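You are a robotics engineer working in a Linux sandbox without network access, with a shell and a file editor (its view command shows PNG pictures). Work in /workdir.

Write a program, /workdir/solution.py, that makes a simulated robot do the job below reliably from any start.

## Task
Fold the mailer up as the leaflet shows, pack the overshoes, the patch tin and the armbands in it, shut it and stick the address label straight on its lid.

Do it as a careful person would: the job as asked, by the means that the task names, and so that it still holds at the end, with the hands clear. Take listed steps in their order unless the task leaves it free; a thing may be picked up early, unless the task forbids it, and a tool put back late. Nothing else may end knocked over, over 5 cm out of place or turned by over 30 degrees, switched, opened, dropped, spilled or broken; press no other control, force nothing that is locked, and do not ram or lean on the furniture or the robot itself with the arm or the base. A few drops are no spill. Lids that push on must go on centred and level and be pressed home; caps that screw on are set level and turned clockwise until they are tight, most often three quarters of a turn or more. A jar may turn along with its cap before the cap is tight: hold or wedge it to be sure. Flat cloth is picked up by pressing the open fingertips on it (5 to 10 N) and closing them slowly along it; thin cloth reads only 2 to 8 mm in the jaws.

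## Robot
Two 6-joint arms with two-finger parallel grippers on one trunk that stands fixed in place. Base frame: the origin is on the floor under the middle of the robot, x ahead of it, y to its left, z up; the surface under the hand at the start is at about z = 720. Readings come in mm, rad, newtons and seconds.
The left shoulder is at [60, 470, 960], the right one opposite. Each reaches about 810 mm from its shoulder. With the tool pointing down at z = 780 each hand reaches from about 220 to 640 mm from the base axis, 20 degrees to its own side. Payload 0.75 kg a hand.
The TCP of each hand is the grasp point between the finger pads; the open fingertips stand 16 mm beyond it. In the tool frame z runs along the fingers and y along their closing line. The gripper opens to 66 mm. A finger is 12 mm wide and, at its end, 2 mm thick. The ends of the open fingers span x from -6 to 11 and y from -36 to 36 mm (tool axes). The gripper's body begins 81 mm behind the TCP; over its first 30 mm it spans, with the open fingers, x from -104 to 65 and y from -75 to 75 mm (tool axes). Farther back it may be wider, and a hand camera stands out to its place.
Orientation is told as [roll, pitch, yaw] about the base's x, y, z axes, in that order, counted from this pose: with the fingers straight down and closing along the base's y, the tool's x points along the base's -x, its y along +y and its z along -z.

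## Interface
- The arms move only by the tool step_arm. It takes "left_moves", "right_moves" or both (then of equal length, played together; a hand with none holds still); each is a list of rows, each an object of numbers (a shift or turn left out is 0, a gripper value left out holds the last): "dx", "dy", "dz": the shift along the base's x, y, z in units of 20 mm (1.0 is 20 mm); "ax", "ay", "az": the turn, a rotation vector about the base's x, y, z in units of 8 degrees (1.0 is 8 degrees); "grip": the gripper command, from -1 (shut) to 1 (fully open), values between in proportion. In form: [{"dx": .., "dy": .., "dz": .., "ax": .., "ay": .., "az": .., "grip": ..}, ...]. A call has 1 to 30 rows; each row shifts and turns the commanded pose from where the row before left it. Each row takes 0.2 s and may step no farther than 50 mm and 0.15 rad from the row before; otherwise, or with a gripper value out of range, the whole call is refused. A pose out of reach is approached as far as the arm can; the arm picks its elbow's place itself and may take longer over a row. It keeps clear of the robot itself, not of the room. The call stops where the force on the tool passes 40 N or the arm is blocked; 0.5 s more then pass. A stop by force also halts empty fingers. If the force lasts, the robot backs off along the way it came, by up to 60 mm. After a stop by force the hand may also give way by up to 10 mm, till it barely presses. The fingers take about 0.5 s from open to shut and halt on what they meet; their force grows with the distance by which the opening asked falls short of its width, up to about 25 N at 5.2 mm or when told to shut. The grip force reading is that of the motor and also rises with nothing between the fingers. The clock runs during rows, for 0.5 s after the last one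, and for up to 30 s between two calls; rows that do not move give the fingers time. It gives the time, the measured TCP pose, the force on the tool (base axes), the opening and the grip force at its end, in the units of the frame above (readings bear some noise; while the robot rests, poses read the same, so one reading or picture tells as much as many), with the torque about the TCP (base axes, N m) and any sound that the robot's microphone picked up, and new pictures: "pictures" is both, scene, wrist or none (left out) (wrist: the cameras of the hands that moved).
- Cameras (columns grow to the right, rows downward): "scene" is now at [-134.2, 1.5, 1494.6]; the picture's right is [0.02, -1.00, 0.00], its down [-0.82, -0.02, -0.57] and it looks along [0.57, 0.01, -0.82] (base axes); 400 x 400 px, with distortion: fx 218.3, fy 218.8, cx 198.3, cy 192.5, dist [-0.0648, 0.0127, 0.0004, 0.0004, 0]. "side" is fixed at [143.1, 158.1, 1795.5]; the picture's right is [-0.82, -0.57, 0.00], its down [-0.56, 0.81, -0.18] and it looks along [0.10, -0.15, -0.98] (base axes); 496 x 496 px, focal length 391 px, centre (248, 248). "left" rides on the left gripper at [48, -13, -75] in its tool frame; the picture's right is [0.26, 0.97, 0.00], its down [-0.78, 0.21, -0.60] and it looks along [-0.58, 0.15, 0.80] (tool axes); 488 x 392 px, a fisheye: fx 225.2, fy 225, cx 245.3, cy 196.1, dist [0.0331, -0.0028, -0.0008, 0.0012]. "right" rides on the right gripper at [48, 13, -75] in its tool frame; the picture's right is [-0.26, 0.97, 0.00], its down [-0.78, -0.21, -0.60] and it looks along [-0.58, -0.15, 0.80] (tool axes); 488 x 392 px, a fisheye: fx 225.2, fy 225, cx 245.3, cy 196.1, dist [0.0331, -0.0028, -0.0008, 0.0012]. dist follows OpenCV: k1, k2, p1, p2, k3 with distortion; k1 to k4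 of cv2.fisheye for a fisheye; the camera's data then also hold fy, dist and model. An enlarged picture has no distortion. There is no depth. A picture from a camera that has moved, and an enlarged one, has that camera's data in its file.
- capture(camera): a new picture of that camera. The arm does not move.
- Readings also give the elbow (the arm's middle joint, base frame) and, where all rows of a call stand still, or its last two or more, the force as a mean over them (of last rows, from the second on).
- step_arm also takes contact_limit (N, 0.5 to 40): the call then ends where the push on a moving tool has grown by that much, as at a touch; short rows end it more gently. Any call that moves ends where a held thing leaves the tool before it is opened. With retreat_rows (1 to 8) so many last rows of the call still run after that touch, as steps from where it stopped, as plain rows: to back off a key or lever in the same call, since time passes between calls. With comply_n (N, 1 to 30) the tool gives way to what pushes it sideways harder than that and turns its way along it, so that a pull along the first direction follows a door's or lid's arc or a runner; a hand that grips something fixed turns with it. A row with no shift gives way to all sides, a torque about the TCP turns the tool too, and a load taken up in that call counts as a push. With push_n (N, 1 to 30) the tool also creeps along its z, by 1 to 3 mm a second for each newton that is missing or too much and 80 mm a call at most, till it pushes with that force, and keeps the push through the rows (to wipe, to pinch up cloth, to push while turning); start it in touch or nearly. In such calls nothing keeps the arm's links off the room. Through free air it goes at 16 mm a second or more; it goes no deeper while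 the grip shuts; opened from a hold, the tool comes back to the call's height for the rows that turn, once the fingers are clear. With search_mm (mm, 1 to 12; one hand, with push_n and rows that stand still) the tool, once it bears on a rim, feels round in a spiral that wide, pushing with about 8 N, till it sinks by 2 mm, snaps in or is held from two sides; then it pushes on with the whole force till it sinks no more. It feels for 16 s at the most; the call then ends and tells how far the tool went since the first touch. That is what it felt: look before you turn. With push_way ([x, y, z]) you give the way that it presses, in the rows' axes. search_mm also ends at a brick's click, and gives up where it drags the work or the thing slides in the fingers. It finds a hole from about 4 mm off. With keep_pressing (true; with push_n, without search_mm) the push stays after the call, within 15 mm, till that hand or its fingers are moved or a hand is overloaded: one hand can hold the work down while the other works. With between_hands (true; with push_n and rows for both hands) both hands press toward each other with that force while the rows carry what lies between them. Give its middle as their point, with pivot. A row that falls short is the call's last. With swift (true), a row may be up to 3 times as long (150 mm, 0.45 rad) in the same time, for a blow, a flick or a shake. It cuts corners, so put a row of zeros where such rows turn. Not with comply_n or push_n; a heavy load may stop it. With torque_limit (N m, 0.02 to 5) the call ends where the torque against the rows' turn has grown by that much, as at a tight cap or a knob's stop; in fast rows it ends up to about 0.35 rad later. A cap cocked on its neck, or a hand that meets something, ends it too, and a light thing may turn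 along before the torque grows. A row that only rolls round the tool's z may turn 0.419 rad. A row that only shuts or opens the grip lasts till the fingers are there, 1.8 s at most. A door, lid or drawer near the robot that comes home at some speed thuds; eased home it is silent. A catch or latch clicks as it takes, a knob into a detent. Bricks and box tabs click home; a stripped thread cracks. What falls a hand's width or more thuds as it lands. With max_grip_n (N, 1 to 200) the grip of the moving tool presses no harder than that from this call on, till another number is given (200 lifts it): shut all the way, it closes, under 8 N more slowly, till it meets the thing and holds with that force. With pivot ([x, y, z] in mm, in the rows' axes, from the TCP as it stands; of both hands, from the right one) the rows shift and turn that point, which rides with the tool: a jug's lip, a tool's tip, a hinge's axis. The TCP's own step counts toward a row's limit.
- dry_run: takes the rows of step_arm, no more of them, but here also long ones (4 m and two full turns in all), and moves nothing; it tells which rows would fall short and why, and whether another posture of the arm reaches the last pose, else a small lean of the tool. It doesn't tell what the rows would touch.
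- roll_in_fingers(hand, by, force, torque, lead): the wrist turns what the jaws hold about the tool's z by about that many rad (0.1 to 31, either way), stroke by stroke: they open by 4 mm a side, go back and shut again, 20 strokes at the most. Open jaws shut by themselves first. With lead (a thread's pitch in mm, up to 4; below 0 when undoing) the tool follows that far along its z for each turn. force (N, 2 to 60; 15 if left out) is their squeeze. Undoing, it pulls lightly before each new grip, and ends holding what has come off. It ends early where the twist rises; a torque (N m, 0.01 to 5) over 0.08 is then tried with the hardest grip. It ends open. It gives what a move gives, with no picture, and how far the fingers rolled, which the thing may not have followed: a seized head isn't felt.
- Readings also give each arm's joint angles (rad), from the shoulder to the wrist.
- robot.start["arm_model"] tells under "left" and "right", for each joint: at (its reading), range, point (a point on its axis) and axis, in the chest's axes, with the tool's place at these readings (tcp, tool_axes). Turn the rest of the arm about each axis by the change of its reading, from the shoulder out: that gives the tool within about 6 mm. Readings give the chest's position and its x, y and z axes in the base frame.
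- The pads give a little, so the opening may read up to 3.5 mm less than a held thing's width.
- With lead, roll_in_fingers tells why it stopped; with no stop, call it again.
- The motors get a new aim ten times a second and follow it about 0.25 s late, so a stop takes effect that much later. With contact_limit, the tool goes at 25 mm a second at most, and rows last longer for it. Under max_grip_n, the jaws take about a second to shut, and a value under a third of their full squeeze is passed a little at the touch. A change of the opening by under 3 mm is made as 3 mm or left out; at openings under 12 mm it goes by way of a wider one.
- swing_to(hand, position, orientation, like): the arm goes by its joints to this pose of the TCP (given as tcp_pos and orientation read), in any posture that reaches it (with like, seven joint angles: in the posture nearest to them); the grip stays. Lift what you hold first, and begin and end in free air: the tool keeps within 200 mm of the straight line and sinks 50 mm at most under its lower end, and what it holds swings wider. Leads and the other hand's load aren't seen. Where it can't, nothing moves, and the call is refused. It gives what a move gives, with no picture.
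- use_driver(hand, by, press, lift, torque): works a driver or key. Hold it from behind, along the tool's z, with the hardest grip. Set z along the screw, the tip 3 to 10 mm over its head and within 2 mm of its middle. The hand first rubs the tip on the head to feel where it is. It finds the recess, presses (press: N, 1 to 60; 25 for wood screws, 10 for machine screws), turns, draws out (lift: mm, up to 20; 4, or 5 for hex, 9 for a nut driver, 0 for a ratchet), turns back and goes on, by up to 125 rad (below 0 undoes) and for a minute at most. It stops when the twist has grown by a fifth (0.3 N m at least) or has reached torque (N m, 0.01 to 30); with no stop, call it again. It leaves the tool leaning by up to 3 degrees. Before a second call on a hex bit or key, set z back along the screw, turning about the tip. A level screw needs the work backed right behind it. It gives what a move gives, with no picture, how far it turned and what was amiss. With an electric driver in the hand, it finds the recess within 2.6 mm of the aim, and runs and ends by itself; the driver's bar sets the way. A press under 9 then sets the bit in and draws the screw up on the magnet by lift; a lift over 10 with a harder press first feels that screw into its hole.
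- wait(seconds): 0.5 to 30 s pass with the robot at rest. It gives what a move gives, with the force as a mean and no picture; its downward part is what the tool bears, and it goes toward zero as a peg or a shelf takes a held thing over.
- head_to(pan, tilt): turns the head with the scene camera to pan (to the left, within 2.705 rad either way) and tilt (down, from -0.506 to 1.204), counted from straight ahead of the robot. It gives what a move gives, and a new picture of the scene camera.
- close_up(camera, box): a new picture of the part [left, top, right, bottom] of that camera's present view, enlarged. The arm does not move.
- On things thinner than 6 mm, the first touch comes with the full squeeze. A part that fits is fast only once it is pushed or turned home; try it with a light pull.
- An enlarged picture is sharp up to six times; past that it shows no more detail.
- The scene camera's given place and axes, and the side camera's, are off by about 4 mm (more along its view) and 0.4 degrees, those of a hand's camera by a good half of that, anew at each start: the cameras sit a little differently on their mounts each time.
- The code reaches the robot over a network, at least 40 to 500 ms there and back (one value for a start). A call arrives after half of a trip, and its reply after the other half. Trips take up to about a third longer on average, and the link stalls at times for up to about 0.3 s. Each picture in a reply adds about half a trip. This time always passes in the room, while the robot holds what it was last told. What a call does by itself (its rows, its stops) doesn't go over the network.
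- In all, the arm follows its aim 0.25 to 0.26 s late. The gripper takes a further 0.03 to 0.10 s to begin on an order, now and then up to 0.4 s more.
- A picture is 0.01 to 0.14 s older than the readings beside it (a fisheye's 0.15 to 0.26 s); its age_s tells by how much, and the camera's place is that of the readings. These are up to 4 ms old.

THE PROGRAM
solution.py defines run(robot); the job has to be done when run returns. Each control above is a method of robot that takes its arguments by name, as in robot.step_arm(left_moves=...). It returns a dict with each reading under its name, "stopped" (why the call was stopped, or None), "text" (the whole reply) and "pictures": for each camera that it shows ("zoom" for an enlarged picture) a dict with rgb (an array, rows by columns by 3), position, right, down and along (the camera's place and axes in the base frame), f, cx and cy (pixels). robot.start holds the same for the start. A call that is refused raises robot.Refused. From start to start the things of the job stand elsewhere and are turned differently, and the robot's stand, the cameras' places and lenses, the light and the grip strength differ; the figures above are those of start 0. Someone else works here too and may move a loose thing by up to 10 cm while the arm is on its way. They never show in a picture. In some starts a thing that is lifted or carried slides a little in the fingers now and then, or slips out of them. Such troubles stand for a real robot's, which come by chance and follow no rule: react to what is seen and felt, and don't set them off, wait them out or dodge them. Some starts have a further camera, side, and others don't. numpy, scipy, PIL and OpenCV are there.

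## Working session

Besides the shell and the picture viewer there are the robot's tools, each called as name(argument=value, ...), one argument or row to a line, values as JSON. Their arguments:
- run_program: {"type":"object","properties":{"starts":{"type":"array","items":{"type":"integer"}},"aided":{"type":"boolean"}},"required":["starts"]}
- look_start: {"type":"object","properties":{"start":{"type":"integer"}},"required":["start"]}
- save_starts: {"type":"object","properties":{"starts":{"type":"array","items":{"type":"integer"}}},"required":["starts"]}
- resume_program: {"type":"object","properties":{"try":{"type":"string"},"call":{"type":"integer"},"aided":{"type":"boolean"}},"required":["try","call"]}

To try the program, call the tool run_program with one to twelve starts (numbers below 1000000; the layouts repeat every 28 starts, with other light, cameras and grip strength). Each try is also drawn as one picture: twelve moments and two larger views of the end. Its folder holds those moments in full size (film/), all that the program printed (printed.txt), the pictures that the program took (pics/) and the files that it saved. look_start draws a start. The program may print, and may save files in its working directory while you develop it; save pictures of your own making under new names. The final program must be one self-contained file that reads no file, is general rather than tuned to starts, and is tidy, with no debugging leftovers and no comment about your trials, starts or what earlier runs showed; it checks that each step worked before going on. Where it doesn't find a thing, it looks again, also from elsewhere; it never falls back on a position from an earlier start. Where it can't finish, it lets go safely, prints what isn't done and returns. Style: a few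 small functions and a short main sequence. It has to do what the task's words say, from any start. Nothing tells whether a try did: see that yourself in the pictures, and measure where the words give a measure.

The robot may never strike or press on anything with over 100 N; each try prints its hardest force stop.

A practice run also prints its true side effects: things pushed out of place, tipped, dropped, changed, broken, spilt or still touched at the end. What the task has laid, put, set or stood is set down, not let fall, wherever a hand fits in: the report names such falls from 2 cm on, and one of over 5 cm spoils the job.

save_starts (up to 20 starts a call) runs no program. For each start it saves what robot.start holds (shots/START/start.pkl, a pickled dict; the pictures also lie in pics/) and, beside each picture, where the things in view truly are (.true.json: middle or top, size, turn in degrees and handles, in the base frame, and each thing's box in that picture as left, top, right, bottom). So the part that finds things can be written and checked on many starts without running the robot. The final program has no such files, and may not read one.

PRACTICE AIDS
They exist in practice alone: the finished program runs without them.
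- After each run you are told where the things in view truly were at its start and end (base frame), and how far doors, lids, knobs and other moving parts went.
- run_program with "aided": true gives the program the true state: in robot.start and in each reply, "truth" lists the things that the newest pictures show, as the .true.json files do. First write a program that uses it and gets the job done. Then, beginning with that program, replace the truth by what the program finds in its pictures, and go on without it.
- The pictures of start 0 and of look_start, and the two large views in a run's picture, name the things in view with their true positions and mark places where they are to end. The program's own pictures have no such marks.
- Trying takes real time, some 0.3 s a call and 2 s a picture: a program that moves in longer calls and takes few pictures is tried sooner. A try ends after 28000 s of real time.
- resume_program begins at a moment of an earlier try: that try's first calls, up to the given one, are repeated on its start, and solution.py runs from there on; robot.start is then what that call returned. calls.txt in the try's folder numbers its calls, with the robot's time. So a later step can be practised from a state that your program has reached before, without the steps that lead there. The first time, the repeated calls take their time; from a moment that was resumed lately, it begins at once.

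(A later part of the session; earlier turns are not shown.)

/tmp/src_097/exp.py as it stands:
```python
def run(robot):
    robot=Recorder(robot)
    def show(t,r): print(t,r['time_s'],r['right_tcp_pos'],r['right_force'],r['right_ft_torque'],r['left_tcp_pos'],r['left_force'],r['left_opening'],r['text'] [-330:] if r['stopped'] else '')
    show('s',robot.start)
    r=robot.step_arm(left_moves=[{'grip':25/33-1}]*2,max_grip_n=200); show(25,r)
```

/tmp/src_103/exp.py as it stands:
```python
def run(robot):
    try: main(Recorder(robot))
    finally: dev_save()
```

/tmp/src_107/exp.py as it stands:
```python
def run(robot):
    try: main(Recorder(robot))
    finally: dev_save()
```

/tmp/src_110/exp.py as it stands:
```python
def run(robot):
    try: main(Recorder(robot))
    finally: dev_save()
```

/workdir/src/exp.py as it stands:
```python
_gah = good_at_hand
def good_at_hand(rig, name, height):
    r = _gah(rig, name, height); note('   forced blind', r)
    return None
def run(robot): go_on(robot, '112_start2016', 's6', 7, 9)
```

```bash
cd /workdir && cp src/full.txt src/exp.py && python3 tools/final.py && md5sum solution.py && cp solution.py /tmp/clean_114.py && diff /tmp/clean.py solution.py | head -120
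```

```text
undefined: set()
unused: []
  unused local in dark_to_light {'far'}
  unused local in light_to_dark {'deep'}
2067 lines; longest 145
456a9a2befabf29e4d0b2fe45a65c5a5  solution.py
223a224
>         self.found = {}         # where each of the goods was last found
1171c1172
<     """Where a thing's own colours show, on a grid of 2 mm."""
---
>     """Where a thing's own colours show, on a grid of 2 mm; what the dark pack's rim encloses is print or glare."""
1177c1178,1180
<     dark = (np.abs(tealness(rgb) + 0.03) < 0.11) & (g < 0.58 * wood_level(pic))
---
>     around = cv2.morphologyEx(np.float32(np.nan_to_num(g)), cv2.MORPH_CLOSE, disc(2))
>     dark = np.uint8((np.abs(tealness(rgb) + 0.03) < 0.11) & (g < np.maximum(0.58 * wood_level(pic), 0.85 * around)))
>     body = binary_fill_holes(cv2.morphologyEx(dark, cv2.MORPH_CLOSE, disc(2)))
1179,1180c1182,1183
<     logo &= cv2.morphologyEx(np.uint8(dark), cv2.MORPH_CLOSE, disc(10))
<     return (dark | (logo > 0)) & (cv2.dilate(logo, disc(24)) > 0)
---
>     logo &= body | cv2.morphologyEx(dark, cv2.MORPH_CLOSE, disc(10))
>     return (body | (logo > 0)) & (cv2.dilate(logo, disc(26)) > 0)
1209c1212
<     """The place of a thing whose middle is at a height, as the left hand sees it below or between its fingers."""
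---
>     """The place of a thing whose middle is at a height, as the left hand sees it below or between its fingers, or None."""
1214,1216c1217
<     if match < 0.3:
<         raise Trouble(f"the hand does not see the {name}")
<     return np.r_[(at + B @ vec(*place[:2], 0))[:2], heading(R) + place[2]]
---
>     return np.r_[(at + B @ vec(*place[:2], 0))[:2], heading(R) + place[2]] if match >= 0.3 else None
1641,1642c1642,1643
< def pick(rig, name, place):
<     """Take a thing by its sides with the left hand."""
---
> def pick(rig, name, place, still):
>     """Take a thing by its sides with the left hand; one that has been seen to lie still is taken even against glare."""
1649,1654c1650,1658
<         before, place = place, good_at_hand(rig, name, floor + 8)
<         twist = 0 if name == "patch tin" else (place[2] - azimuth + 90) % 180 - 90
<         azimuth += twist
<         if np.linalg.norm(place[:2] - before[:2]) > 40 or abs(twist) > 30:
<             raise Trouble(f"the {name} has been moved")
<         if np.linalg.norm(place[:2] - before[:2]) < 10 and abs(twist) < 12:
---
>         found = good_at_hand(rig, name, floor + 8)
>         shift = np.inf if found is None else np.linalg.norm(found[:2] - place[:2])
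>         twist = 0 if found is None or name == "patch tin" else (found[2] - azimuth + 90) % 180 - 90
>         if shift > 40 or abs(twist) > 30:
>             if still:
>                 break
>             raise Trouble(f"the hand does not see the {name} where the head did")
>         place, azimuth = found, azimuth + twist
>         if shift < 10 and abs(twist) < 12:
1670,1673c1674,1675
<     try:
<         return (good_at_hand(rig, name, tip[2] + 4)[:2] - tip[:2]) @ place_of(*rig.blank)[1][:2, 1]
<     except Trouble:
<         return 0.0
---
>     place = good_at_hand(rig, name, tip[2] + 4)
>     return 0.0 if place is None else (place[:2] - tip[:2]) @ place_of(*rig.blank)[1][:2, 1]
1697,1698c1699,1700
<     if not in_mailer(rig, place):
<         raise Trouble(f"the {name} is not in the mailer")
---
>     if place is None or not in_mailer(rig, place):
>         raise Trouble(f"the hand does not see the {name} in the mailer")
1707c1709,1710
<         place = find_good(rig, name)
---
>         before, place = rig.found.get(name), find_good(rig, name)
>         rig.found[name] = place
1710c1713
<         pick(rig, name, place)
---
>         pick(rig, name, place, still=before is not None and np.linalg.norm(place[:2] - before[:2]) < 5)
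```

run_program(
  starts=[2020,2021,2022,2023,2024,2025,2026,2027,2028,2029,2030,2031],
)

```text
start 2020: the program ran to its end; ended at 1274 s after 612 calls; force stops 0; side effects: none; picture: runs/114_start2020/film.png
truly, at the start (base frame, mm): mailer middle [330.0, 117.0, 721.0], turned -96.0 degrees; overshoes middle [556.0, 453.0, 737.0], turned -11.0 degrees; mailer inside top [334.0, 116.0, 723.0], turned -96.0 degrees; patch tin middle [456.0, 456.0, 737.0], turned -95.0 degrees; armbands middle [379.0, 473.0, 737.0], turned -90.0 degrees; address label middle [324.0, -282.0, 795.0], turned -102.0 degrees; mailer right front ear middle [234.0, 13.0, 721.0], turned to -0.0 degrees (shut 90.0, open 0.0); mailer right outer wall middle [316.0, -7.0, 721.0], turned to -0.0 degrees (shut 90.0, open 0.0); mailer front wall middle [245.0, 126.0, 721.0], turned to 0.0 degrees (shut 90.0, open 0.0); mailer right wall top middle [312.0, -42.0, 721.0], turned to 0.0 degrees (shut 90.0, open 0.0); mailer right inner wall middle [308.0, -76.0, 721.0], turned to 0.0 degrees (shut 90.0, open 0.0); mailer right back ear middle [401.0, -6.0, 721.0], turned to 0.0 degrees (shut 90.0, open 0.0); mailer back wall middle [415.0, 107.0, 721.0], turned to -0.0 degrees (shut 90.0, open 0.0); mailer left front ear middle [259.0, 239.0, 721.0], turned to -0.0 degrees (shut 90.0, open 0.0); mailer left outer wall middle [344.0, 241.0, 721.0], turned to -0.0 degrees (shut 90.0, open 0.0); mailer right lid wing middle [487.0, -7.0, 721.0], turned to 0.0 degrees (shut 90.0, open 0.0)
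truly, at the end (base frame, mm): mailer middle [395.0, 9.0, 721.0], turned -91.0 degrees; overshoes middle [398.0, -16.0, 731.0], turned 179.0 degrees; mailer inside top [399.0, 9.0, 723.0], turned -91.0 degrees; patch tin middle [397.0, -19.0, 748.0], turned -121.0 degrees; armbands middle [398.0, 44.0, 731.0], turned 178.0 degrees; address label middle [399.0, -10.0, 784.0], turned -92.0 degrees; small order board middle [471.0, 460.0, 724.0], turned -95.0 degrees; label feeder middle [366.0, -291.0, 757.0], turned -102.0 degrees
truly, parts that move: mailer right front ear turns from 90 (shut) to 0 (open) degrees: -0 at the start, -1.7 to 159.6 on the way, 89.5 at the end; mailer right outer wall turns from 90 (shut) to 0 (open) degrees: -0 at the start, -0 to 90.5 on the way, 89.6 at the end; mailer front wall turns from 90 (shut) to 0 (open) degrees: 0 at the start, 0 to 89.8 on the way, 89.3 at the end; mailer right wall top turns from 90 (shut) to 0 (open) degrees: 0 at the start, -0.1 to 99.4 on the way, 81.2 at the end; mailer right inner wall turns from 90 (shut) to 0 (open) degrees: 0 at the start, -0.1 to 110.1 on the way, 98.1 at the end; mailer right back ear turns from 90 (shut) to 0 (open) degrees: 0 at the start, -5.4 to 149.4 on the way, 89.5 at the end; mailer back wall turns from 90 (shut) to 0 (open) degrees: -0 at the start, -0 to 143.8 on the way, 91.1 at the end; mailer left front ear turns from 90 (shut) to 0 (open) degrees: -0 at the start, -0 to 155.8 on the way, 89.5 at the end
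Trying to pack the patch tin: the hand does not see the patch tin where the head did.
The mailer is folded, packed, shut and labelled.

start 2021: the program ran to its end; ended at 1208 s after 603 calls; force stops 0; side effects: none; picture: runs/114_start2021/film.png
truly, at the start (base frame, mm): mailer middle [306.0, 122.0, 721.0], turned -89.0 degrees; overshoes middle [486.0, 478.0, 737.0], turned 6.0 degrees; mailer inside top [310.0, 122.0, 723.0], turned -89.0 degrees; patch tin middle [389.0, 452.0, 737.0], turned -78.0 degrees; armbands middle [311.0, 446.0, 737.0], turned -73.0 degrees; address label middle [408.0, -204.0, 795.0], turned -87.0 degrees; small order board middle [403.0, 460.0, 724.0], turned -78.0 degrees; mailer right outer wall middle [307.0, -3.0, 721.0], turned to -0.0 degrees (shut 90.0, open 0.0); mailer left inner wall middle [303.0, 316.0, 721.0], turned to 0.0 degrees (shut 90.0, open 0.0); mailer right wall top middle [308.0, -38.0, 721.0], turned to 0.0 degrees (shut 90.0, open 0.0); mailer right front ear middle [223.0, 7.0, 721.0], turned to -0.0 degrees (shut 90.0, open 0.0); mailer right inner wall middle [308.0, -72.0, 721.0], turned to 0.0 degrees (shut 90.0, open 0.0); mailer left wall top middle [303.0, 281.0, 721.0], turned to 0.0 degrees (shut 90.0, open 0.0); mailer right back ear middle [391.0, 9.0, 721.0], turned to 0.0 degrees (shut 90.0, open 0.0); mailer left outer wall middle [304.0, 247.0, 721.0], turned to -0.0 degrees (shut 90.0, open 0.0); mailer front wall middle [220.0, 120.0, 721.0], turned to 0.0 degrees (shut 90.0, open 0.0)
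truly, at the end (base frame, mm): mailer middle [398.0, 64.0, 721.0], turned -91.0 degrees; overshoes middle [402.0, 38.0, 731.0], turned 179.0 degrees; patch tin middle [403.0, 36.0, 748.0], turned -169.0 degrees; armbands middle [401.0, 100.0, 731.0], turned 180.0 degrees; address label middle [398.0, 42.0, 784.0], turned -90.0 degrees; small order board middle [403.0, 460.0, 724.0], turned -78.0 degrees; label feeder middle [451.0, -202.0, 757.0], turned -87.0 degrees
truly, parts that move: mailer right outer wall turns from 90 (shut) to 0 (open) degrees: -0 at the start, -0 to 90.7 on the way, 89.6 at the end; mailer left inner wall turns from 90 (shut) to 0 (open) degrees: 0 at the start, 0 to 102.3 on the way, 93.9 at the end; mailer right wall top turns from 90 (shut) to 0 (open) degrees: 0 at the start, 0 to 99.4 on the way, 83.8 at the end; mailer right front ear turns from 90 (shut) to 0 (open) degrees: -0 at the start, -0 to 162 on the way, 89.5 at the end; mailer right inner wall turns from 90 (shut) to 0 (open) degrees: 0 at the start, 0 to 98.8 on the way, 95.5 at the end; mailer left wall top turns from 90 (shut) to 0 (open) degrees: 0 at the start, 0 to 92.8 on the way, 85.5 at the end; mailer right back ear turns from 90 (shut) to 0 (open) degrees: 0 at the start, -7 to 149 on the way, 89.5 at the end; mailer left outer wall turns from 90 (shut) to 0 (open) degrees: -0 at the start, -0 to 93 on the way, 89.6 at the end
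The mailer is folded, packed, shut and labelled.

start 2022: the program ran to its end; ended at 1198 s after 637 calls; force stops 0; side effects: none; picture: runs/114_start2022/film.png
truly, at the start (base frame, mm): mailer middle [319.0, 95.0, 721.0], turned -63.0 degrees; overshoes middle [386.0, 594.0, 737.0], turned 98.0 degrees; mailer inside top [323.0, 97.0, 723.0], turned -63.0 degrees; patch tin middle [416.0, 498.0, 737.0], turned 14.0 degrees; armbands middle [425.0, 420.0, 737.0], turned 19.0 degrees; address label middle [348.0, -239.0, 795.0], turned -82.0 degrees; mailer front wall middle [244.0, 56.0, 721.0], turned to 0.0 degrees (shut 90.0, open 0.0); mailer right front ear middle [296.0, -45.0, 721.0], turned to -0.0 degrees (shut 90.0, open 0.0); mailer right outer wall middle [376.0, -16.0, 721.0], turned to -0.0 degrees (shut 90.0, open 0.0); mailer right wall top middle [392.0, -47.0, 721.0], turned to 0.0 degrees (shut 90.0, open 0.0); mailer left front ear middle [193.0, 158.0, 721.0], turned to -0.0 degrees (shut 90.0, open 0.0); mailer back wall middle [396.0, 134.0, 721.0], turned to -0.0 degrees (shut 90.0, open 0.0); mailer left outer wall middle [262.0, 206.0, 721.0], turned to -0.0 degrees (shut 90.0, open 0.0); mailer right back ear middle [446.0, 32.0, 721.0], turned to 0.0 degrees (shut 90.0, open 0.0); mailer right inner wall middle [408.0, -78.0, 721.0], turned to 0.0 degrees (shut 90.0, open 0.0); small order board middle [407.0, 511.0, 724.0], turned 14.0 degrees
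truly, at the end (base frame, mm): mailer middle [382.0, 39.0, 721.0], turned -93.0 degrees; overshoes middle [388.0, 14.0, 731.0], turned -3.0 degrees; mailer inside top [386.0, 39.0, 723.0], turned -93.0 degrees; patch tin middle [387.0, 9.0, 748.0], turned -49.0 degrees; armbands middle [387.0, 74.0, 731.0], turned 177.0 degrees; address label middle [386.0, 19.0, 784.0], turned -93.0 degrees; small order board middle [407.0, 511.0, 724.0], turned 14.0 degrees; label feeder middle [391.0, -233.0, 757.0], turned -82.0 degrees
truly, parts that move: mailer front wall turns from 90 (shut) to 0 (open) degrees: 0 at the start, 0 to 91.3 on the way, 89.4 at the end; mailer right front ear turns from 90 (shut) to 0 (open) degrees: -0 at the start, -3.4 to 162.2 on the way, 89.5 at the end; mailer right outer wall turns from 90 (shut) to 0 (open) degrees: -0 at the start, -0 to 90.6 on the way, 89.6 at the end; mailer right wall top turns from 90 (shut) to 0 (open) degrees: 0 at the start, 0 to 99.3 on the way, 82.8 at the end; mailer left front ear turns from 90 (shut) to 0 (open) degrees: -0 at the start, -0 to 159.2 on the way, 89.5 at the end; mailer back wall turns from 90 (shut) to 0 (open) degrees: -0 at the start, -0 to 144.2 on the way, 91 at the end; mailer left outer wall turns from 90 (shut) to 0 (open) degrees: -0 at the start, -0 to 90.9 on the way, 89.6 at the end; mailer right back ear turns from 90 (shut) to 0 (open) degrees: 0 at the start, -6.6 to 149.2 on the way, 89.5 at the end
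Trying to pack the overshoes: the arm was stopped: stopped in row 6 (left hand): the held thing left the tool; the commanded pose is now the measured one.
The mailer is folded, packed, shut and labelled.

start 2023: the program ran to its end; ended at 943 s after 389 calls; force stops 1, the hardest at 40 N; side effects: none; picture: runs/114_start2023/film.png
truly, at the start (base frame, mm): mailer middle [360.0, 132.0, 721.0], turned -77.0 degrees; overshoes middle [592.0, 469.0, 737.0], turned -24.0 degrees; mailer inside top [364.0, 133.0, 723.0], turned -77.0 degrees; patch tin middle [495.0, 495.0, 737.0], turned -108.0 degrees; armbands middle [424.0, 528.0, 737.0], turned -103.0 degrees; address label middle [379.0, -217.0, 795.0], turned -87.0 degrees; mailer right front ear middle [305.0, 2.0, 721.0], turned to -0.0 degrees (shut 90.0, open 0.0); mailer front wall middle [277.0, 112.0, 721.0], turned to 0.0 degrees (shut 90.0, open 0.0); mailer right outer wall middle [389.0, 10.0, 721.0], turned to -0.0 degrees (shut 90.0, open 0.0); mailer right wall top middle [397.0, -24.0, 721.0], turned to 0.0 degrees (shut 90.0, open 0.0); mailer right inner wall middle [405.0, -57.0, 721.0], turned to 0.0 degrees (shut 90.0, open 0.0); mailer right back ear middle [469.0, 41.0, 721.0], turned to 0.0 degrees (shut 90.0, open 0.0); mailer left inner wall middle [315.0, 321.0, 721.0], turned to 0.0 degrees (shut 90.0, open 0.0); mailer left front ear middle [252.0, 223.0, 721.0], turned to -0.0 degrees (shut 90.0, open 0.0); mailer back wall middle [444.0, 152.0, 721.0], turned to -0.0 degrees (shut 90.0, open 0.0); mailer left wall top middle [323.0, 287.0, 721.0], turned to 0.0 degrees (shut 90.0, open 0.0)
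truly, at the end (base frame, mm): mailer middle [413.0, 84.0, 721.0], turned -93.0 degrees; overshoes middle [592.0, 469.0, 737.0], turned -24.0 degrees; mailer inside top [417.0, 84.0, 723.0], turned -93.0 degrees; patch tin middle [495.0, 495.0, 737.0], turned -108.0 degrees; armbands middle [424.0, 528.0, 737.0], turned -103.0 degrees; address label middle [379.0, -222.0, 795.0], turned -85.0 degrees; small order board middle [511.0, 495.0, 724.0], turned -108.0 degrees; mailer left inner wall middle [423.0, 262.0, 773.0], turned to 1.2 degrees (shut 90.0, open 0.0); mailer left wall top middle [422.0, 238.0, 748.0], turned to 21.2 degrees (shut 90.0, open 0.0); label feeder middle [422.0, -219.0, 757.0], turned -85.0 degrees; mailer left front ear middle [365.0, 177.0, 760.0], turned to 88.4 degrees (shut 90.0, open 0.0); mailer left outer wall middle [420.0, 206.0, 734.0], turned to 22.8 degrees (shut 90.0, open 0.0); mailer left lid wing middle [498.0, 185.0, 834.0], turned to 2.4 degrees (shut 90.0, open 0.0)
truly, parts that move: mailer right front ear turns from 90 (shut) to 0 (open) degrees: -0 at the start, -0 to 1.1 on the way, 0.8 at the end; mailer front wall turns from 90 (shut) to 0 (open) degrees: 0 at the start, 0 to 91.8 on the way, 52.8 at the end; mailer right outer wall turns from 90 (shut) to 0 (open) degrees: -0 at the start, -0 to 2.9 on the way, 0.1 at the end; mailer right wall top turns from 90 (shut) to 0 (open) degrees: 0 at the start, 0 to 5.1 on the way, 0.3 at the end; mailer right inner wall turns from 90 (shut) to 0 (open) degrees: 0 at the start, -0.2 to 2.9 on the way, 0.5 at the end; mailer right back ear turns from 90 (shut) to 0 (open) degrees: 0 at the start, -5.9 to 152.3 on the way, 88.4 at the end; mailer left inner wall turns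 from 90 (shut) to 0 (open) degrees: 0 at the start, -4.7 to 13.2 on the way, 1.2 at the end; mailer left front ear turns from 90 (shut) to 0 (open) degrees: -0 at the start, -0 to 163.8 on the way, 88.4 at the end
Trying to fold the left side: the arm was stopped: stopped in row 24 (left hand): the force on the tool passed its limit at 40 N (the readings are from after the stop); the commanded pose is now the measured one.
Trying to fold the left side: the left side has not clicked in.
Trying to fold the left side: the left side has not clicked in.
Trying to fold the left side: the left outer crease stands at only 26 degrees.
Stopped: it did not work in four tries. Not done: fold the left side; fold the right side; pack the overshoes; pack the patch tin; pack the armbands; fold the left wing in; fold the right wing in; shut the lid; take the label; lay the label on the lid; press the label on; see that the lid stays shut; see that the label is straight.

start 2024: the program ran to its end; ended at 1322 s after 607 calls; force stops 0; side effects: none; picture: runs/114_start2024/film.png
truly, at the start (base frame, mm): mailer middle [328.0, 90.0, 721.0], turned -106.0 degrees; overshoes middle [546.0, 366.0, 737.0], turned -43.0 degrees; mailer inside top [332.0, 89.0, 723.0], turned -106.0 degrees; patch tin middle [463.0, 422.0, 737.0], turned -127.0 degrees; armbands middle [406.0, 477.0, 737.0], turned -122.0 degrees; address label middle [374.0, -312.0, 795.0], turned -109.0 degrees; mailer left inner wall middle [383.0, 276.0, 721.0], turned to 0.0 degrees (shut 90.0, open 0.0); mailer left wall top middle [374.0, 243.0, 721.0], turned to 0.0 degrees (shut 90.0, open 0.0); small order board middle [478.0, 417.0, 724.0], turned -127.0 degrees; mailer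 right back ear middle [377.0, -43.0, 721.0], turned to 0.0 degrees (shut 90.0, open 0.0); mailer right outer wall middle [293.0, -30.0, 721.0], turned to -0.0 degrees (shut 90.0, open 0.0); mailer right wall top middle [283.0, -63.0, 721.0], turned to 0.0 degrees (shut 90.0, open 0.0); mailer left outer wall middle [364.0, 210.0, 721.0], turned to -0.0 degrees (shut 90.0, open 0.0); mailer right inner wall middle [273.0, -96.0, 721.0], turned to 0.0 degrees (shut 90.0, open 0.0); mailer left front ear middle [280.0, 223.0, 721.0], turned to -0.0 degrees (shut 90.0, open 0.0); mailer right lid wing middle [461.0, -59.0, 721.0], turned to 0.0 degrees (shut 90.0, open 0.0)
truly, at the end (base frame, mm): mailer middle [394.0, 15.0, 721.0], turned -91.0 degrees; overshoes middle [397.0, -12.0, 731.0], turned -3.0 degrees; mailer inside top [398.0, 15.0, 723.0], turned -91.0 degrees; patch tin middle [398.0, -17.0, 748.0], turned -158.0 degrees; armbands middle [397.0, 46.0, 731.0], turned 178.0 degrees; address label middle [394.0, -6.0, 784.0], turned -91.0 degrees; label feeder middle [415.0, -325.0, 757.0], turned -109.0 degrees; small order board middle [478.0, 417.0, 724.0], turned -127.0 degrees
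truly, parts that move: mailer left inner wall turns from 90 (shut) to 0 (open) degrees: 0 at the start, 0 to 103.9 on the way, 97.5 at the end; mailer left wall top turns from 90 (shut) to 0 (open) degrees: 0 at the start, 0 to 91.1 on the way, 81.8 at the end; mailer right back ear turns from 90 (shut) to 0 (open) degrees: 0 at the start, -5.7 to 150.3 on the way, 89.5 at the end; mailer right outer wall turns from 90 (shut) to 0 (open) degrees: -0 at the start, -0 to 90.5 on the way, 89.6 at the end; mailer right wall top turns from 90 (shut) to 0 (open) degrees: 0 at the start, 0 to 99.4 on the way, 84 at the end; mailer left outer wall turns from 90 (shut) to 0 (open) degrees: -0 at the start, -0 to 93.7 on the way, 89.6 at the end; mailer right inner wall turns from 90 (shut) to 0 (open) degrees: 0 at the start, 0 to 104.7 on the way, 95.3 at the end; mailer left front ear turns from 90 (shut) to 0 (open) degrees: -0 at the start, -0 to 155.9 on the way, 89.5 at the end
The mailer is folded, packed, shut and labelled.

start 2025: the program ran to its end; ended at 1346 s after 609 calls; force stops 0; side effects: none; picture: runs/114_start2025/film.png
truly, at the start (base frame, mm): mailer middle [333.0, 29.0, 721.0], turned -91.0 degrees; overshoes middle [394.0, 490.0, 737.0], turned 93.0 degrees; mailer inside top [337.0, 29.0, 723.0], turned -91.0 degrees; patch tin middle [415.0, 392.0, 737.0], turned 9.0 degrees; armbands middle [418.0, 314.0, 737.0], turned 14.0 degrees; address label middle [368.0, -263.0, 795.0], turned -118.0 degrees; small order board middle [408.0, 406.0, 724.0], turned 9.0 degrees; mailer back wall middle [418.0, 29.0, 721.0], turned to -0.0 degrees (shut 90.0, open 0.0); mailer right outer wall middle [331.0, -96.0, 721.0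], turned to -0.0 degrees (shut 90.0, open 0.0); mailer right back ear middle [416.0, -85.0, 721.0], turned to 0.0 degrees (shut 90.0, open 0.0); mailer front wall middle [247.0, 30.0, 721.0], turned to 0.0 degrees (shut 90.0, open 0.0); mailer right wall top middle [331.0, -130.0, 721.0], turned to 0.0 degrees (shut 90.0, open 0.0); mailer right front ear middle [247.0, -83.0, 721.0], turned to -0.0 degrees (shut 90.0, open 0.0); mailer lid middle [502.0, 28.0, 721.0], turned to -0.0 degrees (shut 90.0, open 0.0); mailer left outer wall middle [334.0, 154.0, 721.0], turned to -0.0 degrees (shut 90.0, open 0.0); mailer left back ear middle [418.0, 142.0, 721.0], turned to 0.0 degrees (shut 90.0, open 0.0)
truly, at the end (base frame, mm): mailer middle [390.0, 11.0, 721.0], turned -92.0 degrees; overshoes middle [395.0, -15.0, 731.0], turned -2.0 degrees; mailer inside top [394.0, 11.0, 723.0], turned -92.0 degrees; patch tin middle [397.0, -20.0, 748.0], turned -51.0 degrees; armbands middle [398.0, 41.0, 731.0], turned -2.0 degrees; address label middle [392.0, -8.0, 784.0], turned -92.0 degrees; small order board middle [408.0, 406.0, 724.0], turned 9.0 degrees; label feeder middle [406.0, -284.0, 757.0], turned -118.0 degrees
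truly, parts that move: mailer back wall turns from 90 (shut) to 0 (open) degrees: -0 at the start, -0 to 145.2 on the way, 91.1 at the end; mailer right outer wall turns from 90 (shut) to 0 (open) degrees: -0 at the start, -0 to 90.7 on the way, 89.6 at the end; mailer right back ear turns from 90 (shut) to 0 (open) degrees: 0 at the start, -7.9 to 146.6 on the way, 89.5 at the end; mailer front wall turns from 90 (shut) to 0 (open) degrees: 0 at the start, 0 to 89.8 on the way, 89.3 at the end; mailer right wall top turns from 90 (shut) to 0 (open) degrees: 0 at the start, 0 to 99.5 on the way, 84.3 at the end; mailer right front ear turns from 90 (shut) to 0 (open) degrees: -0 at the start, -3.7 to 157.7 on the way, 89.5 at the end; mailer lid turns from 90 (shut) to 0 (open) degrees: -0 at the start, -3.3 to 91.5 on the way, 91.4 at the end; mailer left outer wall turns from 90 (shut) to 0 (open) degrees: -0 at the start, -0 to 94 on the way, 89.6 at the end
The mailer is folded, packed, shut and labelled.

start 2026: the program ran to its end; ended at 1191 s after 602 calls; force stops 0; side effects: none; picture: runs/114_start2026/film.png
truly, at the start (base frame, mm): mailer middle [272.0, -42.0, 721.0], turned -80.0 degrees; overshoes middle [510.0, 415.0, 737.0], turned 54.0 degrees; mailer inside top [276.0, -41.0, 723.0], turned -80.0 degrees; patch tin middle [465.0, 326.0, 737.0], turned -30.0 degrees; armbands middle [417.0, 263.0, 737.0], turned -25.0 degrees; address label middle [370.0, -368.0, 795.0], turned -74.0 degrees; mailer back wall middle [357.0, -27.0, 721.0], turned to -0.0 degrees (shut 90.0, open 0.0); mailer right back ear middle [375.0, -139.0, 721.0], turned to 0.0 degrees (shut 90.0, open 0.0); small order board middle [468.0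, 341.0, 724.0], turned -30.0 degrees; mailer lid middle [439.0, -12.0, 721.0], turned to -0.0 degrees (shut 90.0, open 0.0); mailer right outer wall middle [294.0, -165.0, 721.0], turned to -0.0 degrees (shut 90.0, open 0.0); mailer right lid wing middle [458.0, -116.0, 721.0], turned to 0.0 degrees (shut 90.0, open 0.0); mailer right wall top middle [300.0, -199.0, 721.0], turned to 0.0 degrees (shut 90.0, open 0.0); mailer left back ear middle [335.0, 85.0, 721.0], turned to 0.0 degrees (shut 90.0, open 0.0); mailer front wall middle [188.0, -57.0, 721.0], turned to 0.0 degrees (shut 90.0, open 0.0); mailer left lid wing middle [421.0, 91.0, 721.0], turned to 0.0 degrees (shut 90.0, open 0.0)
truly, at the end (base frame, mm): mailer middle [386.0, 6.0, 721.0], turned -93.0 degrees; overshoes middle [390.0, -20.0, 731.0], turned -4.0 degrees; mailer inside top [390.0, 6.0, 723.0], turned -93.0 degrees; armbands middle [392.0, 38.0, 731.0], turned 175.0 degrees; address label middle [389.0, -15.0, 784.0], turned -93.0 degrees; label feeder middle [411.0, -356.0, 757.0], turned -74.0 degrees; small order board middle [468.0, 341.0, 724.0], turned -30.0 degrees
truly, parts that move: mailer back wall turns from 90 (shut) to 0 (open) degrees: -0 at the start, -0 to 144.4 on the way, 91.1 at the end; mailer right back ear turns from 90 (shut) to 0 (open) degrees: 0 at the start, -6.9 to 151.1 on the way, 89.5 at the end; mailer lid turns from 90 (shut) to 0 (open) degrees: -0 at the start, -3.4 to 91.5 on the way, 91.4 at the end; mailer right outer wall turns from 90 (shut) to 0 (open) degrees: -0 at the start, -0 to 90.6 on the way, 89.6 at the end; mailer right lid wing turns from 90 (shut) to 0 (open) degrees: 0 at the start, 0 to 155.7 on the way, 90.7 at the end; mailer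 right wall top turns from 90 (shut) to 0 (open) degrees: 0 at the start, 0 to 99.4 on the way, 81.8 at the end; mailer left back ear turns from 90 (shut) to 0 (open) degrees: 0 at the start, -18.4 to 152.5 on the way, 89.5 at the end; mailer front wall turns from 90 (shut) to 0 (open) degrees: 0 at the start, 0 to 90.6 on the way, 89.3 at the end
The mailer is folded, packed, shut and labelled.

start 2027: the program ran to its end; ended at 1342 s after 610 calls; force stops 0; side effects: none; picture: runs/114_start2027/film.png
truly, at the start (base frame, mm): mailer middle [282.0, 44.0, 721.0], turned -62.0 degrees; overshoes middle [368.0, 354.0, 737.0], turned -172.0 degrees; mailer inside top [286.0, 46.0, 723.0], turned -62.0 degrees; patch tin middle [464.0, 383.0, 737.0], turned 104.0 degrees; armbands middle [543.0, 391.0, 737.0], turned 109.0 degrees; address label middle [412.0, -313.0, 795.0], turned -61.0 degrees; mailer right back ear middle [410.0, -17.0, 721.0], turned to 0.0 degrees (shut 90.0, open 0.0); mailer back wall middle [358.0, 84.0, 721.0], turned to -0.0 degrees (shut 90.0, open 0.0); mailer right outer wall middle [341.0, -66.0, 721.0], turned to -0.0 degrees (shut 90.0, open 0.0); mailer right wall top middle [357.0, -97.0, 721.0], turned to 0.0 degrees (shut 90.0, open 0.0); mailer right lid wing middle [481.0, 31.0, 721.0], turned to 0.0 degrees (shut 90.0, open 0.0); mailer lid middle [432.0, 124.0, 721.0], turned to -0.0 degrees (shut 90.0, open 0.0); mailer right inner wall middle [373.0, -127.0, 721.0], turned to 0.0 degrees (shut 90.0, open 0.0); mailer right front ear middle [261.0, -96.0, 721.0], turned to -0.0 degrees (shut 90.0, open 0.0); mailer front wall middle [207.0, 4.0, 721.0], turned to 0.0 degrees (shut 90.0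, open 0.0); mailer left back ear middle [303.0, 184.0, 721.0], turned to 0.0 degrees (shut 90.0, open 0.0)
truly, at the end (base frame, mm): mailer middle [385.0, 11.0, 721.0], turned -91.0 degrees; overshoes middle [390.0, -16.0, 731.0], turned 1.0 degrees; mailer inside top [389.0, 10.0, 723.0], turned -91.0 degrees; patch tin middle [386.0, -18.0, 748.0], turned 73.0 degrees; armbands middle [391.0, 45.0, 731.0], turned -2.0 degrees; address label middle [388.0, -10.0, 784.0], turned -91.0 degrees; small order board middle [451.0, 374.0, 724.0], turned 104.0 degrees; label feeder middle [449.0, -293.0, 757.0], turned -61.0 degrees
truly, parts that move: mailer right back ear turns from 90 (shut) to 0 (open) degrees: 0 at the start, -7.8 to 148.7 on the way, 89.5 at the end; mailer back wall turns from 90 (shut) to 0 (open) degrees: -0 at the start, -0.1 to 144.9 on the way, 91.1 at the end; mailer right outer wall turns from 90 (shut) to 0 (open) degrees: -0 at the start, -0 to 90.5 on the way, 89.6 at the end; mailer right wall top turns from 90 (shut) to 0 (open) degrees: 0 at the start, 0 to 99.3 on the way, 86.8 at the end; mailer right lid wing turns from 90 (shut) to 0 (open) degrees: 0 at the start, -0.3 to 156.2 on the way, 91.4 at the end; mailer lid turns from 90 (shut) to 0 (open) degrees: -0 at the start, -3.2 to 91.5 on the way, 91.4 at the end; mailer right inner wall turns from 90 (shut) to 0 (open) degrees: 0 at the start, -0.1 to 106.5 on the way, 92.5 at the end; mailer right front ear turns from 90 (shut) to 0 (open) degrees: -0 at the start, -0 to 161.9 on the way, 89.5 at the end
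The mailer is folded, packed, shut and labelled.

start 2028: the program ran to its end; ended at 1253 s after 604 calls; force stops 0; side effects: none; picture: runs/114_start2028/film.png
truly, at the start (base frame, mm): mailer middle [267.0, 29.0, 721.0], turned -75.0 degrees; overshoes middle [443.0, 344.0, 737.0], turned -104.0 degrees; mailer inside top [271.0, 30.0, 723.0], turned -75.0 degrees; patch tin middle [451.0, 443.0, 737.0], turned 172.0 degrees; armbands middle [472.0, 519.0, 737.0], turned 177.0 degrees; address label middle [346.0, -250.0, 795.0], turned -82.0 degrees; mailer right back ear middle [378.0, -60.0, 721.0], turned to 0.0 degrees (shut 90.0, open 0.0); mailer back wall middle [350.0, 51.0, 721.0], turned to -0.0 degrees (shut 90.0, open 0.0); mailer right outer wall middle [300.0, -92.0, 721.0], turned to -0.0 degrees (shut 90.0, open 0.0); mailer right lid wing middle [458.0, -29.0, 721.0], turned to 0.0 degrees (shut 90.0, open 0.0); mailer lid middle [431.0, 72.0, 721.0], turned to -0.0 degrees (shut 90.0, open 0.0); small order board middle [454.0, 428.0, 724.0], turned 172.0 degrees; mailer right wall top middle [309.0, -126.0, 721.0], turned to 0.0 degrees (shut 90.0, open 0.0); mailer right inner wall middle [318.0, -159.0, 721.0], turned to 0.0 degrees (shut 90.0, open 0.0); mailer right front ear middle [216.0, -103.0, 721.0], turned to -0.0 degrees (shut 90.0, open 0.0); mailer left back ear middle [319.0, 160.0, 721.0], turned to 0.0 degrees (shut 90.0, open 0.0)
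truly, at the end (base frame, mm): mailer middle [385.0, 26.0, 721.0], turned -92.0 degrees; overshoes middle [387.0, -2.0, 731.0], turned -1.0 degrees; mailer inside top [389.0, 25.0, 723.0], turned -92.0 degrees; patch tin middle [388.0, -3.0, 748.0], turned 137.0 degrees; armbands middle [396.0, 55.0, 731.0], turned -2.0 degrees; address label middle [384.0, 5.0, 784.0], turned -91.0 degrees; small order board middle [454.0, 428.0, 724.0], turned 172.0 degrees; label feeder middle [389.0, -245.0, 757.0], turned -82.0 degrees
truly, parts that move: mailer right back ear turns from 90 (shut) to 0 (open) degrees: 0 at the start, -1.7 to 149.9 on the way, 89.5 at the end; mailer back wall turns from 90 (shut) to 0 (open) degrees: -0 at the start, -0 to 143.3 on the way, 91 at the end; mailer right outer wall turns from 90 (shut) to 0 (open) degrees: -0 at the start, -0 to 90.6 on the way, 89.6 at the end; mailer right lid wing turns from 90 (shut) to 0 (open) degrees: 0 at the start, -0.2 to 153.3 on the way, 89.5 at the end; mailer lid turns from 90 (shut) to 0 (open) degrees: -0 at the start, -3.1 to 91.5 on the way, 91.5 at the end; mailer right wall top turns from 90 (shut) to 0 (open) degrees: 0 at the start, 0 to 99.4 on the way, 81.3 at the end; mailer right inner wall turns from 90 (shut) to 0 (open) degrees: 0 at the start, -0.1 to 109.7 on the way, 98 at the end; mailer right front ear turns from 90 (shut) to 0 (open) degrees: -0 at the start, -4.8 to 160.8 on the way, 89.5 at the end
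The mailer is folded, packed, shut and labelled.

start 2029: the program ran to its end; ended at 1277 s after 614 calls; force stops 0; side effects: none; picture: runs/114_start2029/film.png
truly, at the start (base frame, mm): mailer middle [285.0, 41.0, 721.0], turned -93.0 degrees; overshoes middle [239.0, 368.0, 737.0], turned 164.0 degrees; mailer inside top [289.0, 41.0, 723.0], turned -93.0 degrees; patch tin middle [339.0, 357.0, 737.0], turned 80.0 degrees; armbands middle [414.0, 334.0, 737.0], turned 85.0 degrees; address label middle [380.0, -321.0, 795.0], turned -60.0 degrees; mailer back wall middle [371.0, 37.0, 721.0], turned to -0.0 degrees (shut 90.0, open 0.0); mailer right back ear middle [364.0, -77.0, 721.0], turned to 0.0 degrees (shut 90.0, open 0.0); mailer right outer wall middle [279.0, -84.0, 721.0], turned to -0.0 degrees (shut 90.0, open 0.0); mailer lid middle [455.0, 33.0, 721.0], turned to -0.0 degrees (shut 90.0, open 0.0); mailer right lid wing middle [449.0, -72.0, 721.0], turned to 0.0 degrees (shut 90.0, open 0.0); mailer right wall top middle [277.0, -118.0, 721.0], turned to 0.0 degrees (shut 90.0, open 0.0); mailer right inner wall middle [275.0, -153.0, 721.0], turned to 0.0 degrees (shut 90.0, open 0.0); mailer front wall middle [200.0, 46.0, 721.0], turned to 0.0 degrees (shut 90.0, open 0.0); mailer left back ear middle [375.0, 151.0, 721.0], turned to 0.0 degrees (shut 90.0, open 0.0); mailer right front ear middle [196.0, -68.0, 721.0], turned to -0.0 degrees (shut 90.0, open 0.0)
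truly, at the end (base frame, mm): mailer middle [393.0, 5.0, 721.0], turned -91.0 degrees; overshoes middle [393.0, -21.0, 731.0], turned -3.0 degrees; mailer inside top [397.0, 5.0, 723.0], turned -91.0 degrees; patch tin middle [395.0, -25.0, 748.0], turned 20.0 degrees; armbands middle [395.0, 39.0, 731.0], turned -1.0 degrees; address label middle [395.0, -15.0, 784.0], turned -90.0 degrees; small order board middle [323.0, 354.0, 724.0], turned 80.0 degrees; label feeder middle [417.0, -299.0, 757.0], turned -60.0 degrees
truly, parts that move: mailer back wall turns from 90 (shut) to 0 (open) degrees: -0 at the start, -0 to 145 on the way, 91.1 at the end; mailer right back ear turns from 90 (shut) to 0 (open) degrees: 0 at the start, -7.7 to 149.9 on the way, 89.5 at the end; mailer right outer wall turns from 90 (shut) to 0 (open) degrees: -0 at the start, -0 to 90.5 on the way, 89.6 at the end; mailer lid turns from 90 (shut) to 0 (open) degrees: -0 at the start, -3.2 to 91.5 on the way, 91.4 at the end; mailer right lid wing turns from 90 (shut) to 0 (open) degrees: 0 at the start, 0 to 155.1 on the way, 90.5 at the end; mailer right wall top turns from 90 (shut) to 0 (open) degrees: 0 at the start, 0 to 99.1 on the way, 81.3 at the end; mailer right inner wall turns from 90 (shut) to 0 (open) degrees: 0 at the start, -0.1 to 102 on the way, 98 at the end; mailer front wall turns from 90 (shut) to 0 (open) degrees: 0 at the start, 0 to 91.7 on the way, 89.3 at the end
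The mailer is folded, packed, shut and labelled.

start 2030: the program ran to its end; ended at 1239 s after 602 calls; force stops 0; side effects: none; picture: runs/114_start2030/film.png
truly, at the start (base frame, mm): mailer middle [302.0, 36.0, 721.0], turned -95.0 degrees; overshoes middle [413.0, 337.0, 737.0], turned -113.0 degrees; mailer inside top [306.0, 36.0, 723.0], turned -95.0 degrees; patch tin middle [437.0, 434.0, 737.0], turned 163.0 degrees; armbands middle [469.0, 506.0, 737.0], turned 168.0 degrees; address label middle [339.0, -334.0, 795.0], turned -117.0 degrees; small order board middle [437.0, 418.0, 724.0], turned 163.0 degrees; mailer front wall middle [217.0, 43.0, 721.0], turned to -0.0 degrees (shut 90.0, open 0.0); mailer right outer wall middle [292.0, -88.0, 721.0], turned to -0.0 degrees (shut 90.0, open 0.0); mailer back wall middle [387.0, 29.0, 721.0], turned to -0.0 degrees (shut 90.0, open 0.0); mailer right front ear middle [209.0, -70.0, 721.0], turned to -0.0 degrees (shut 90.0, open 0.0); mailer right back ear middle [376.0, -84.0, 721.0], turned to 0.0 degrees (shut 90.0, open 0.0); mailer right wall top middle [289.0, -123.0, 721.0], turned to 0.0 degrees (shut 90.0, open 0.0); mailer left inner wall middle [317.0, 230.0, 721.0], turned to 0.0 degrees (shut 90.0, open 0.0); mailer right inner wall middle [286.0, -157.0, 721.0], turned to 0.0 degrees (shut 90.0, open 0.0); mailer left outer wall middle [312.0, 161.0, 721.0], turned to -0.0 degrees (shut 90.0, open 0.0)
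truly, at the end (base frame, mm): mailer middle [389.0, 9.0, 721.0], turned -91.0 degrees; overshoes middle [395.0, -18.0, 731.0], turned 176.0 degrees; mailer inside top [393.0, 9.0, 723.0], turned -91.0 degrees; patch tin middle [394.0, -19.0, 748.0], turned 102.0 degrees; armbands middle [396.0, 44.0, 731.0], turned 0.0 degrees; address label middle [392.0, -9.0, 784.0], turned -91.0 degrees; label feeder middle [378.0, -353.0, 757.0], turned -117.0 degrees; small order board middle [437.0, 418.0, 724.0], turned 163.0 degrees
truly, parts that move: mailer front wall turns from 90 (shut) to 0 (open) degrees: -0 at the start, -0 to 90 on the way, 89.4 at the end; mailer right outer wall turns from 90 (shut) to 0 (open) degrees: -0 at the start, -0 to 90.6 on the way, 89.6 at the end; mailer back wall turns from 90 (shut) to 0 (open) degrees: -0 at the start, -0 to 144.1 on the way, 91.1 at the end; mailer right front ear turns from 90 (shut) to 0 (open) degrees: -0 at the start, -0 to 160.9 on the way, 89.5 at the end; mailer right back ear turns from 90 (shut) to 0 (open) degrees: 0 at the start, -6 to 149.4 on the way, 89.5 at the end; mailer right wall top turns from 90 (shut) to 0 (open) degrees: 0 at the start, -0.1 to 99.4 on the way, 82.1 at the end; mailer left inner wall turns from 90 (shut) to 0 (open) degrees: 0 at the start, -1 to 100 on the way, 96.9 at the end; mailer right inner wall turns from 90 (shut) to 0 (open) degrees: 0 at the start, -0.1 to 99.4 on the way, 97.2 at the end
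The mailer is folded, packed, shut and labelled.

start 2031: the program ran to its end; ended at 1301 s after 627 calls; force stops 0; side effects: none; picture: runs/114_start2031/film.png
truly, at the start (base frame, mm): mailer middle [268.0, -32.0, 721.0], turned -112.0 degrees; overshoes middle [333.0, 418.0, 737.0], turned 141.0 degrees; mailer inside top [272.0, -33.0, 723.0], turned -112.0 degrees; patch tin middle [420.0, 368.0, 737.0], turned 57.0 degrees; armbands middle [480.0, 317.0, 737.0], turned 62.0 degrees; address label middle [322.0, -405.0, 795.0], turned -121.0 degrees; mailer back wall middle [347.0, -63.0, 721.0], turned to -0.0 degrees (shut 90.0, open 0.0); mailer lid middle [425.0, -94.0, 721.0], turned to -0.0 degrees (shut 90.0, open 0.0); mailer right back ear middle [304.0, -168.0, 721.0], turned to 0.0 degrees (shut 90.0, open 0.0); mailer right lid wing middle [387.0, -192.0, 721.0], turned to 0.0 degrees (shut 90.0, open 0.0); mailer left back ear middle [388.0, 43.0, 721.0], turned to 0.0 degrees (shut 90.0, open 0.0); mailer right outer wall middle [222.0, -148.0, 721.0], turned to -0.0 degrees (shut 90.0, open 0.0); mailer left lid wing middle [464.0, 4.0, 721.0], turned to 0.0 degrees (shut 90.0, open 0.0); mailer tuck flap middle [500.0, -123.0, 721.0], turned to -0.0 degrees (shut 90.0, open 0.0); mailer right wall top middle [209.0, -180.0, 721.0], turned to 0.0 degrees (shut 90.0, open 0.0); small order board middle [404.0, 372.0, 724.0], turned 57.0 degrees
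truly, at the end (base frame, mm): mailer middle [381.0, 15.0, 721.0], turned -89.0 degrees; overshoes middle [386.0, -14.0, 731.0], turned 0.0 degrees; mailer inside top [385.0, 15.0, 723.0], turned -89.0 degrees; patch tin middle [384.0, -15.0, 748.0], turned 29.0 degrees; armbands middle [385.0, 45.0, 731.0], turned -180.0 degrees; address label middle [389.0, -2.0, 784.0], turned -89.0 degrees; label feeder middle [359.0, -427.0, 757.0], turned -121.0 degrees; small order board middle [404.0, 372.0, 724.0], turned 57.0 degrees
truly, parts that move: mailer back wall turns from 90 (shut) to 0 (open) degrees: -0 at the start, -0 to 145.3 on the way, 91.1 at the end; mailer lid turns from 90 (shut) to 0 (open) degrees: -0 at the start, -3.3 to 91.5 on the way, 91.5 at the end; mailer right back ear turns from 90 (shut) to 0 (open) degrees: 0 at the start, -8.3 to 153 on the way, 89.5 at the end; mailer right lid wing turns from 90 (shut) to 0 (open) degrees: 0 at the start, -0.1 to 157.3 on the way, 91.9 at the end; mailer left back ear turns from 90 (shut) to 0 (open) degrees: 0 at the start, -20.8 to 152.9 on the way, 89.5 at the end; mailer right outer wall turns from 90 (shut) to 0 (open) degrees: -0 at the start, -0 to 90.5 on the way, 89.6 at the end; mailer left lid wing turns from 90 (shut) to 0 (open) degrees: 0 at the start, -18.4 to 154.2 on the way, 89.9 at the end; mailer tuck flap turns from 90 (shut) to 0 (open) degrees: -0 at the start, -0 to 130.6 on the way, 88.1 at the end
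Trying to pack the overshoes: the arm was stopped: stopped in row 7 (left hand): the held thing left the tool; the commanded pose is now the measured one.
The mailer is folded, packed, shut and labelled.
```

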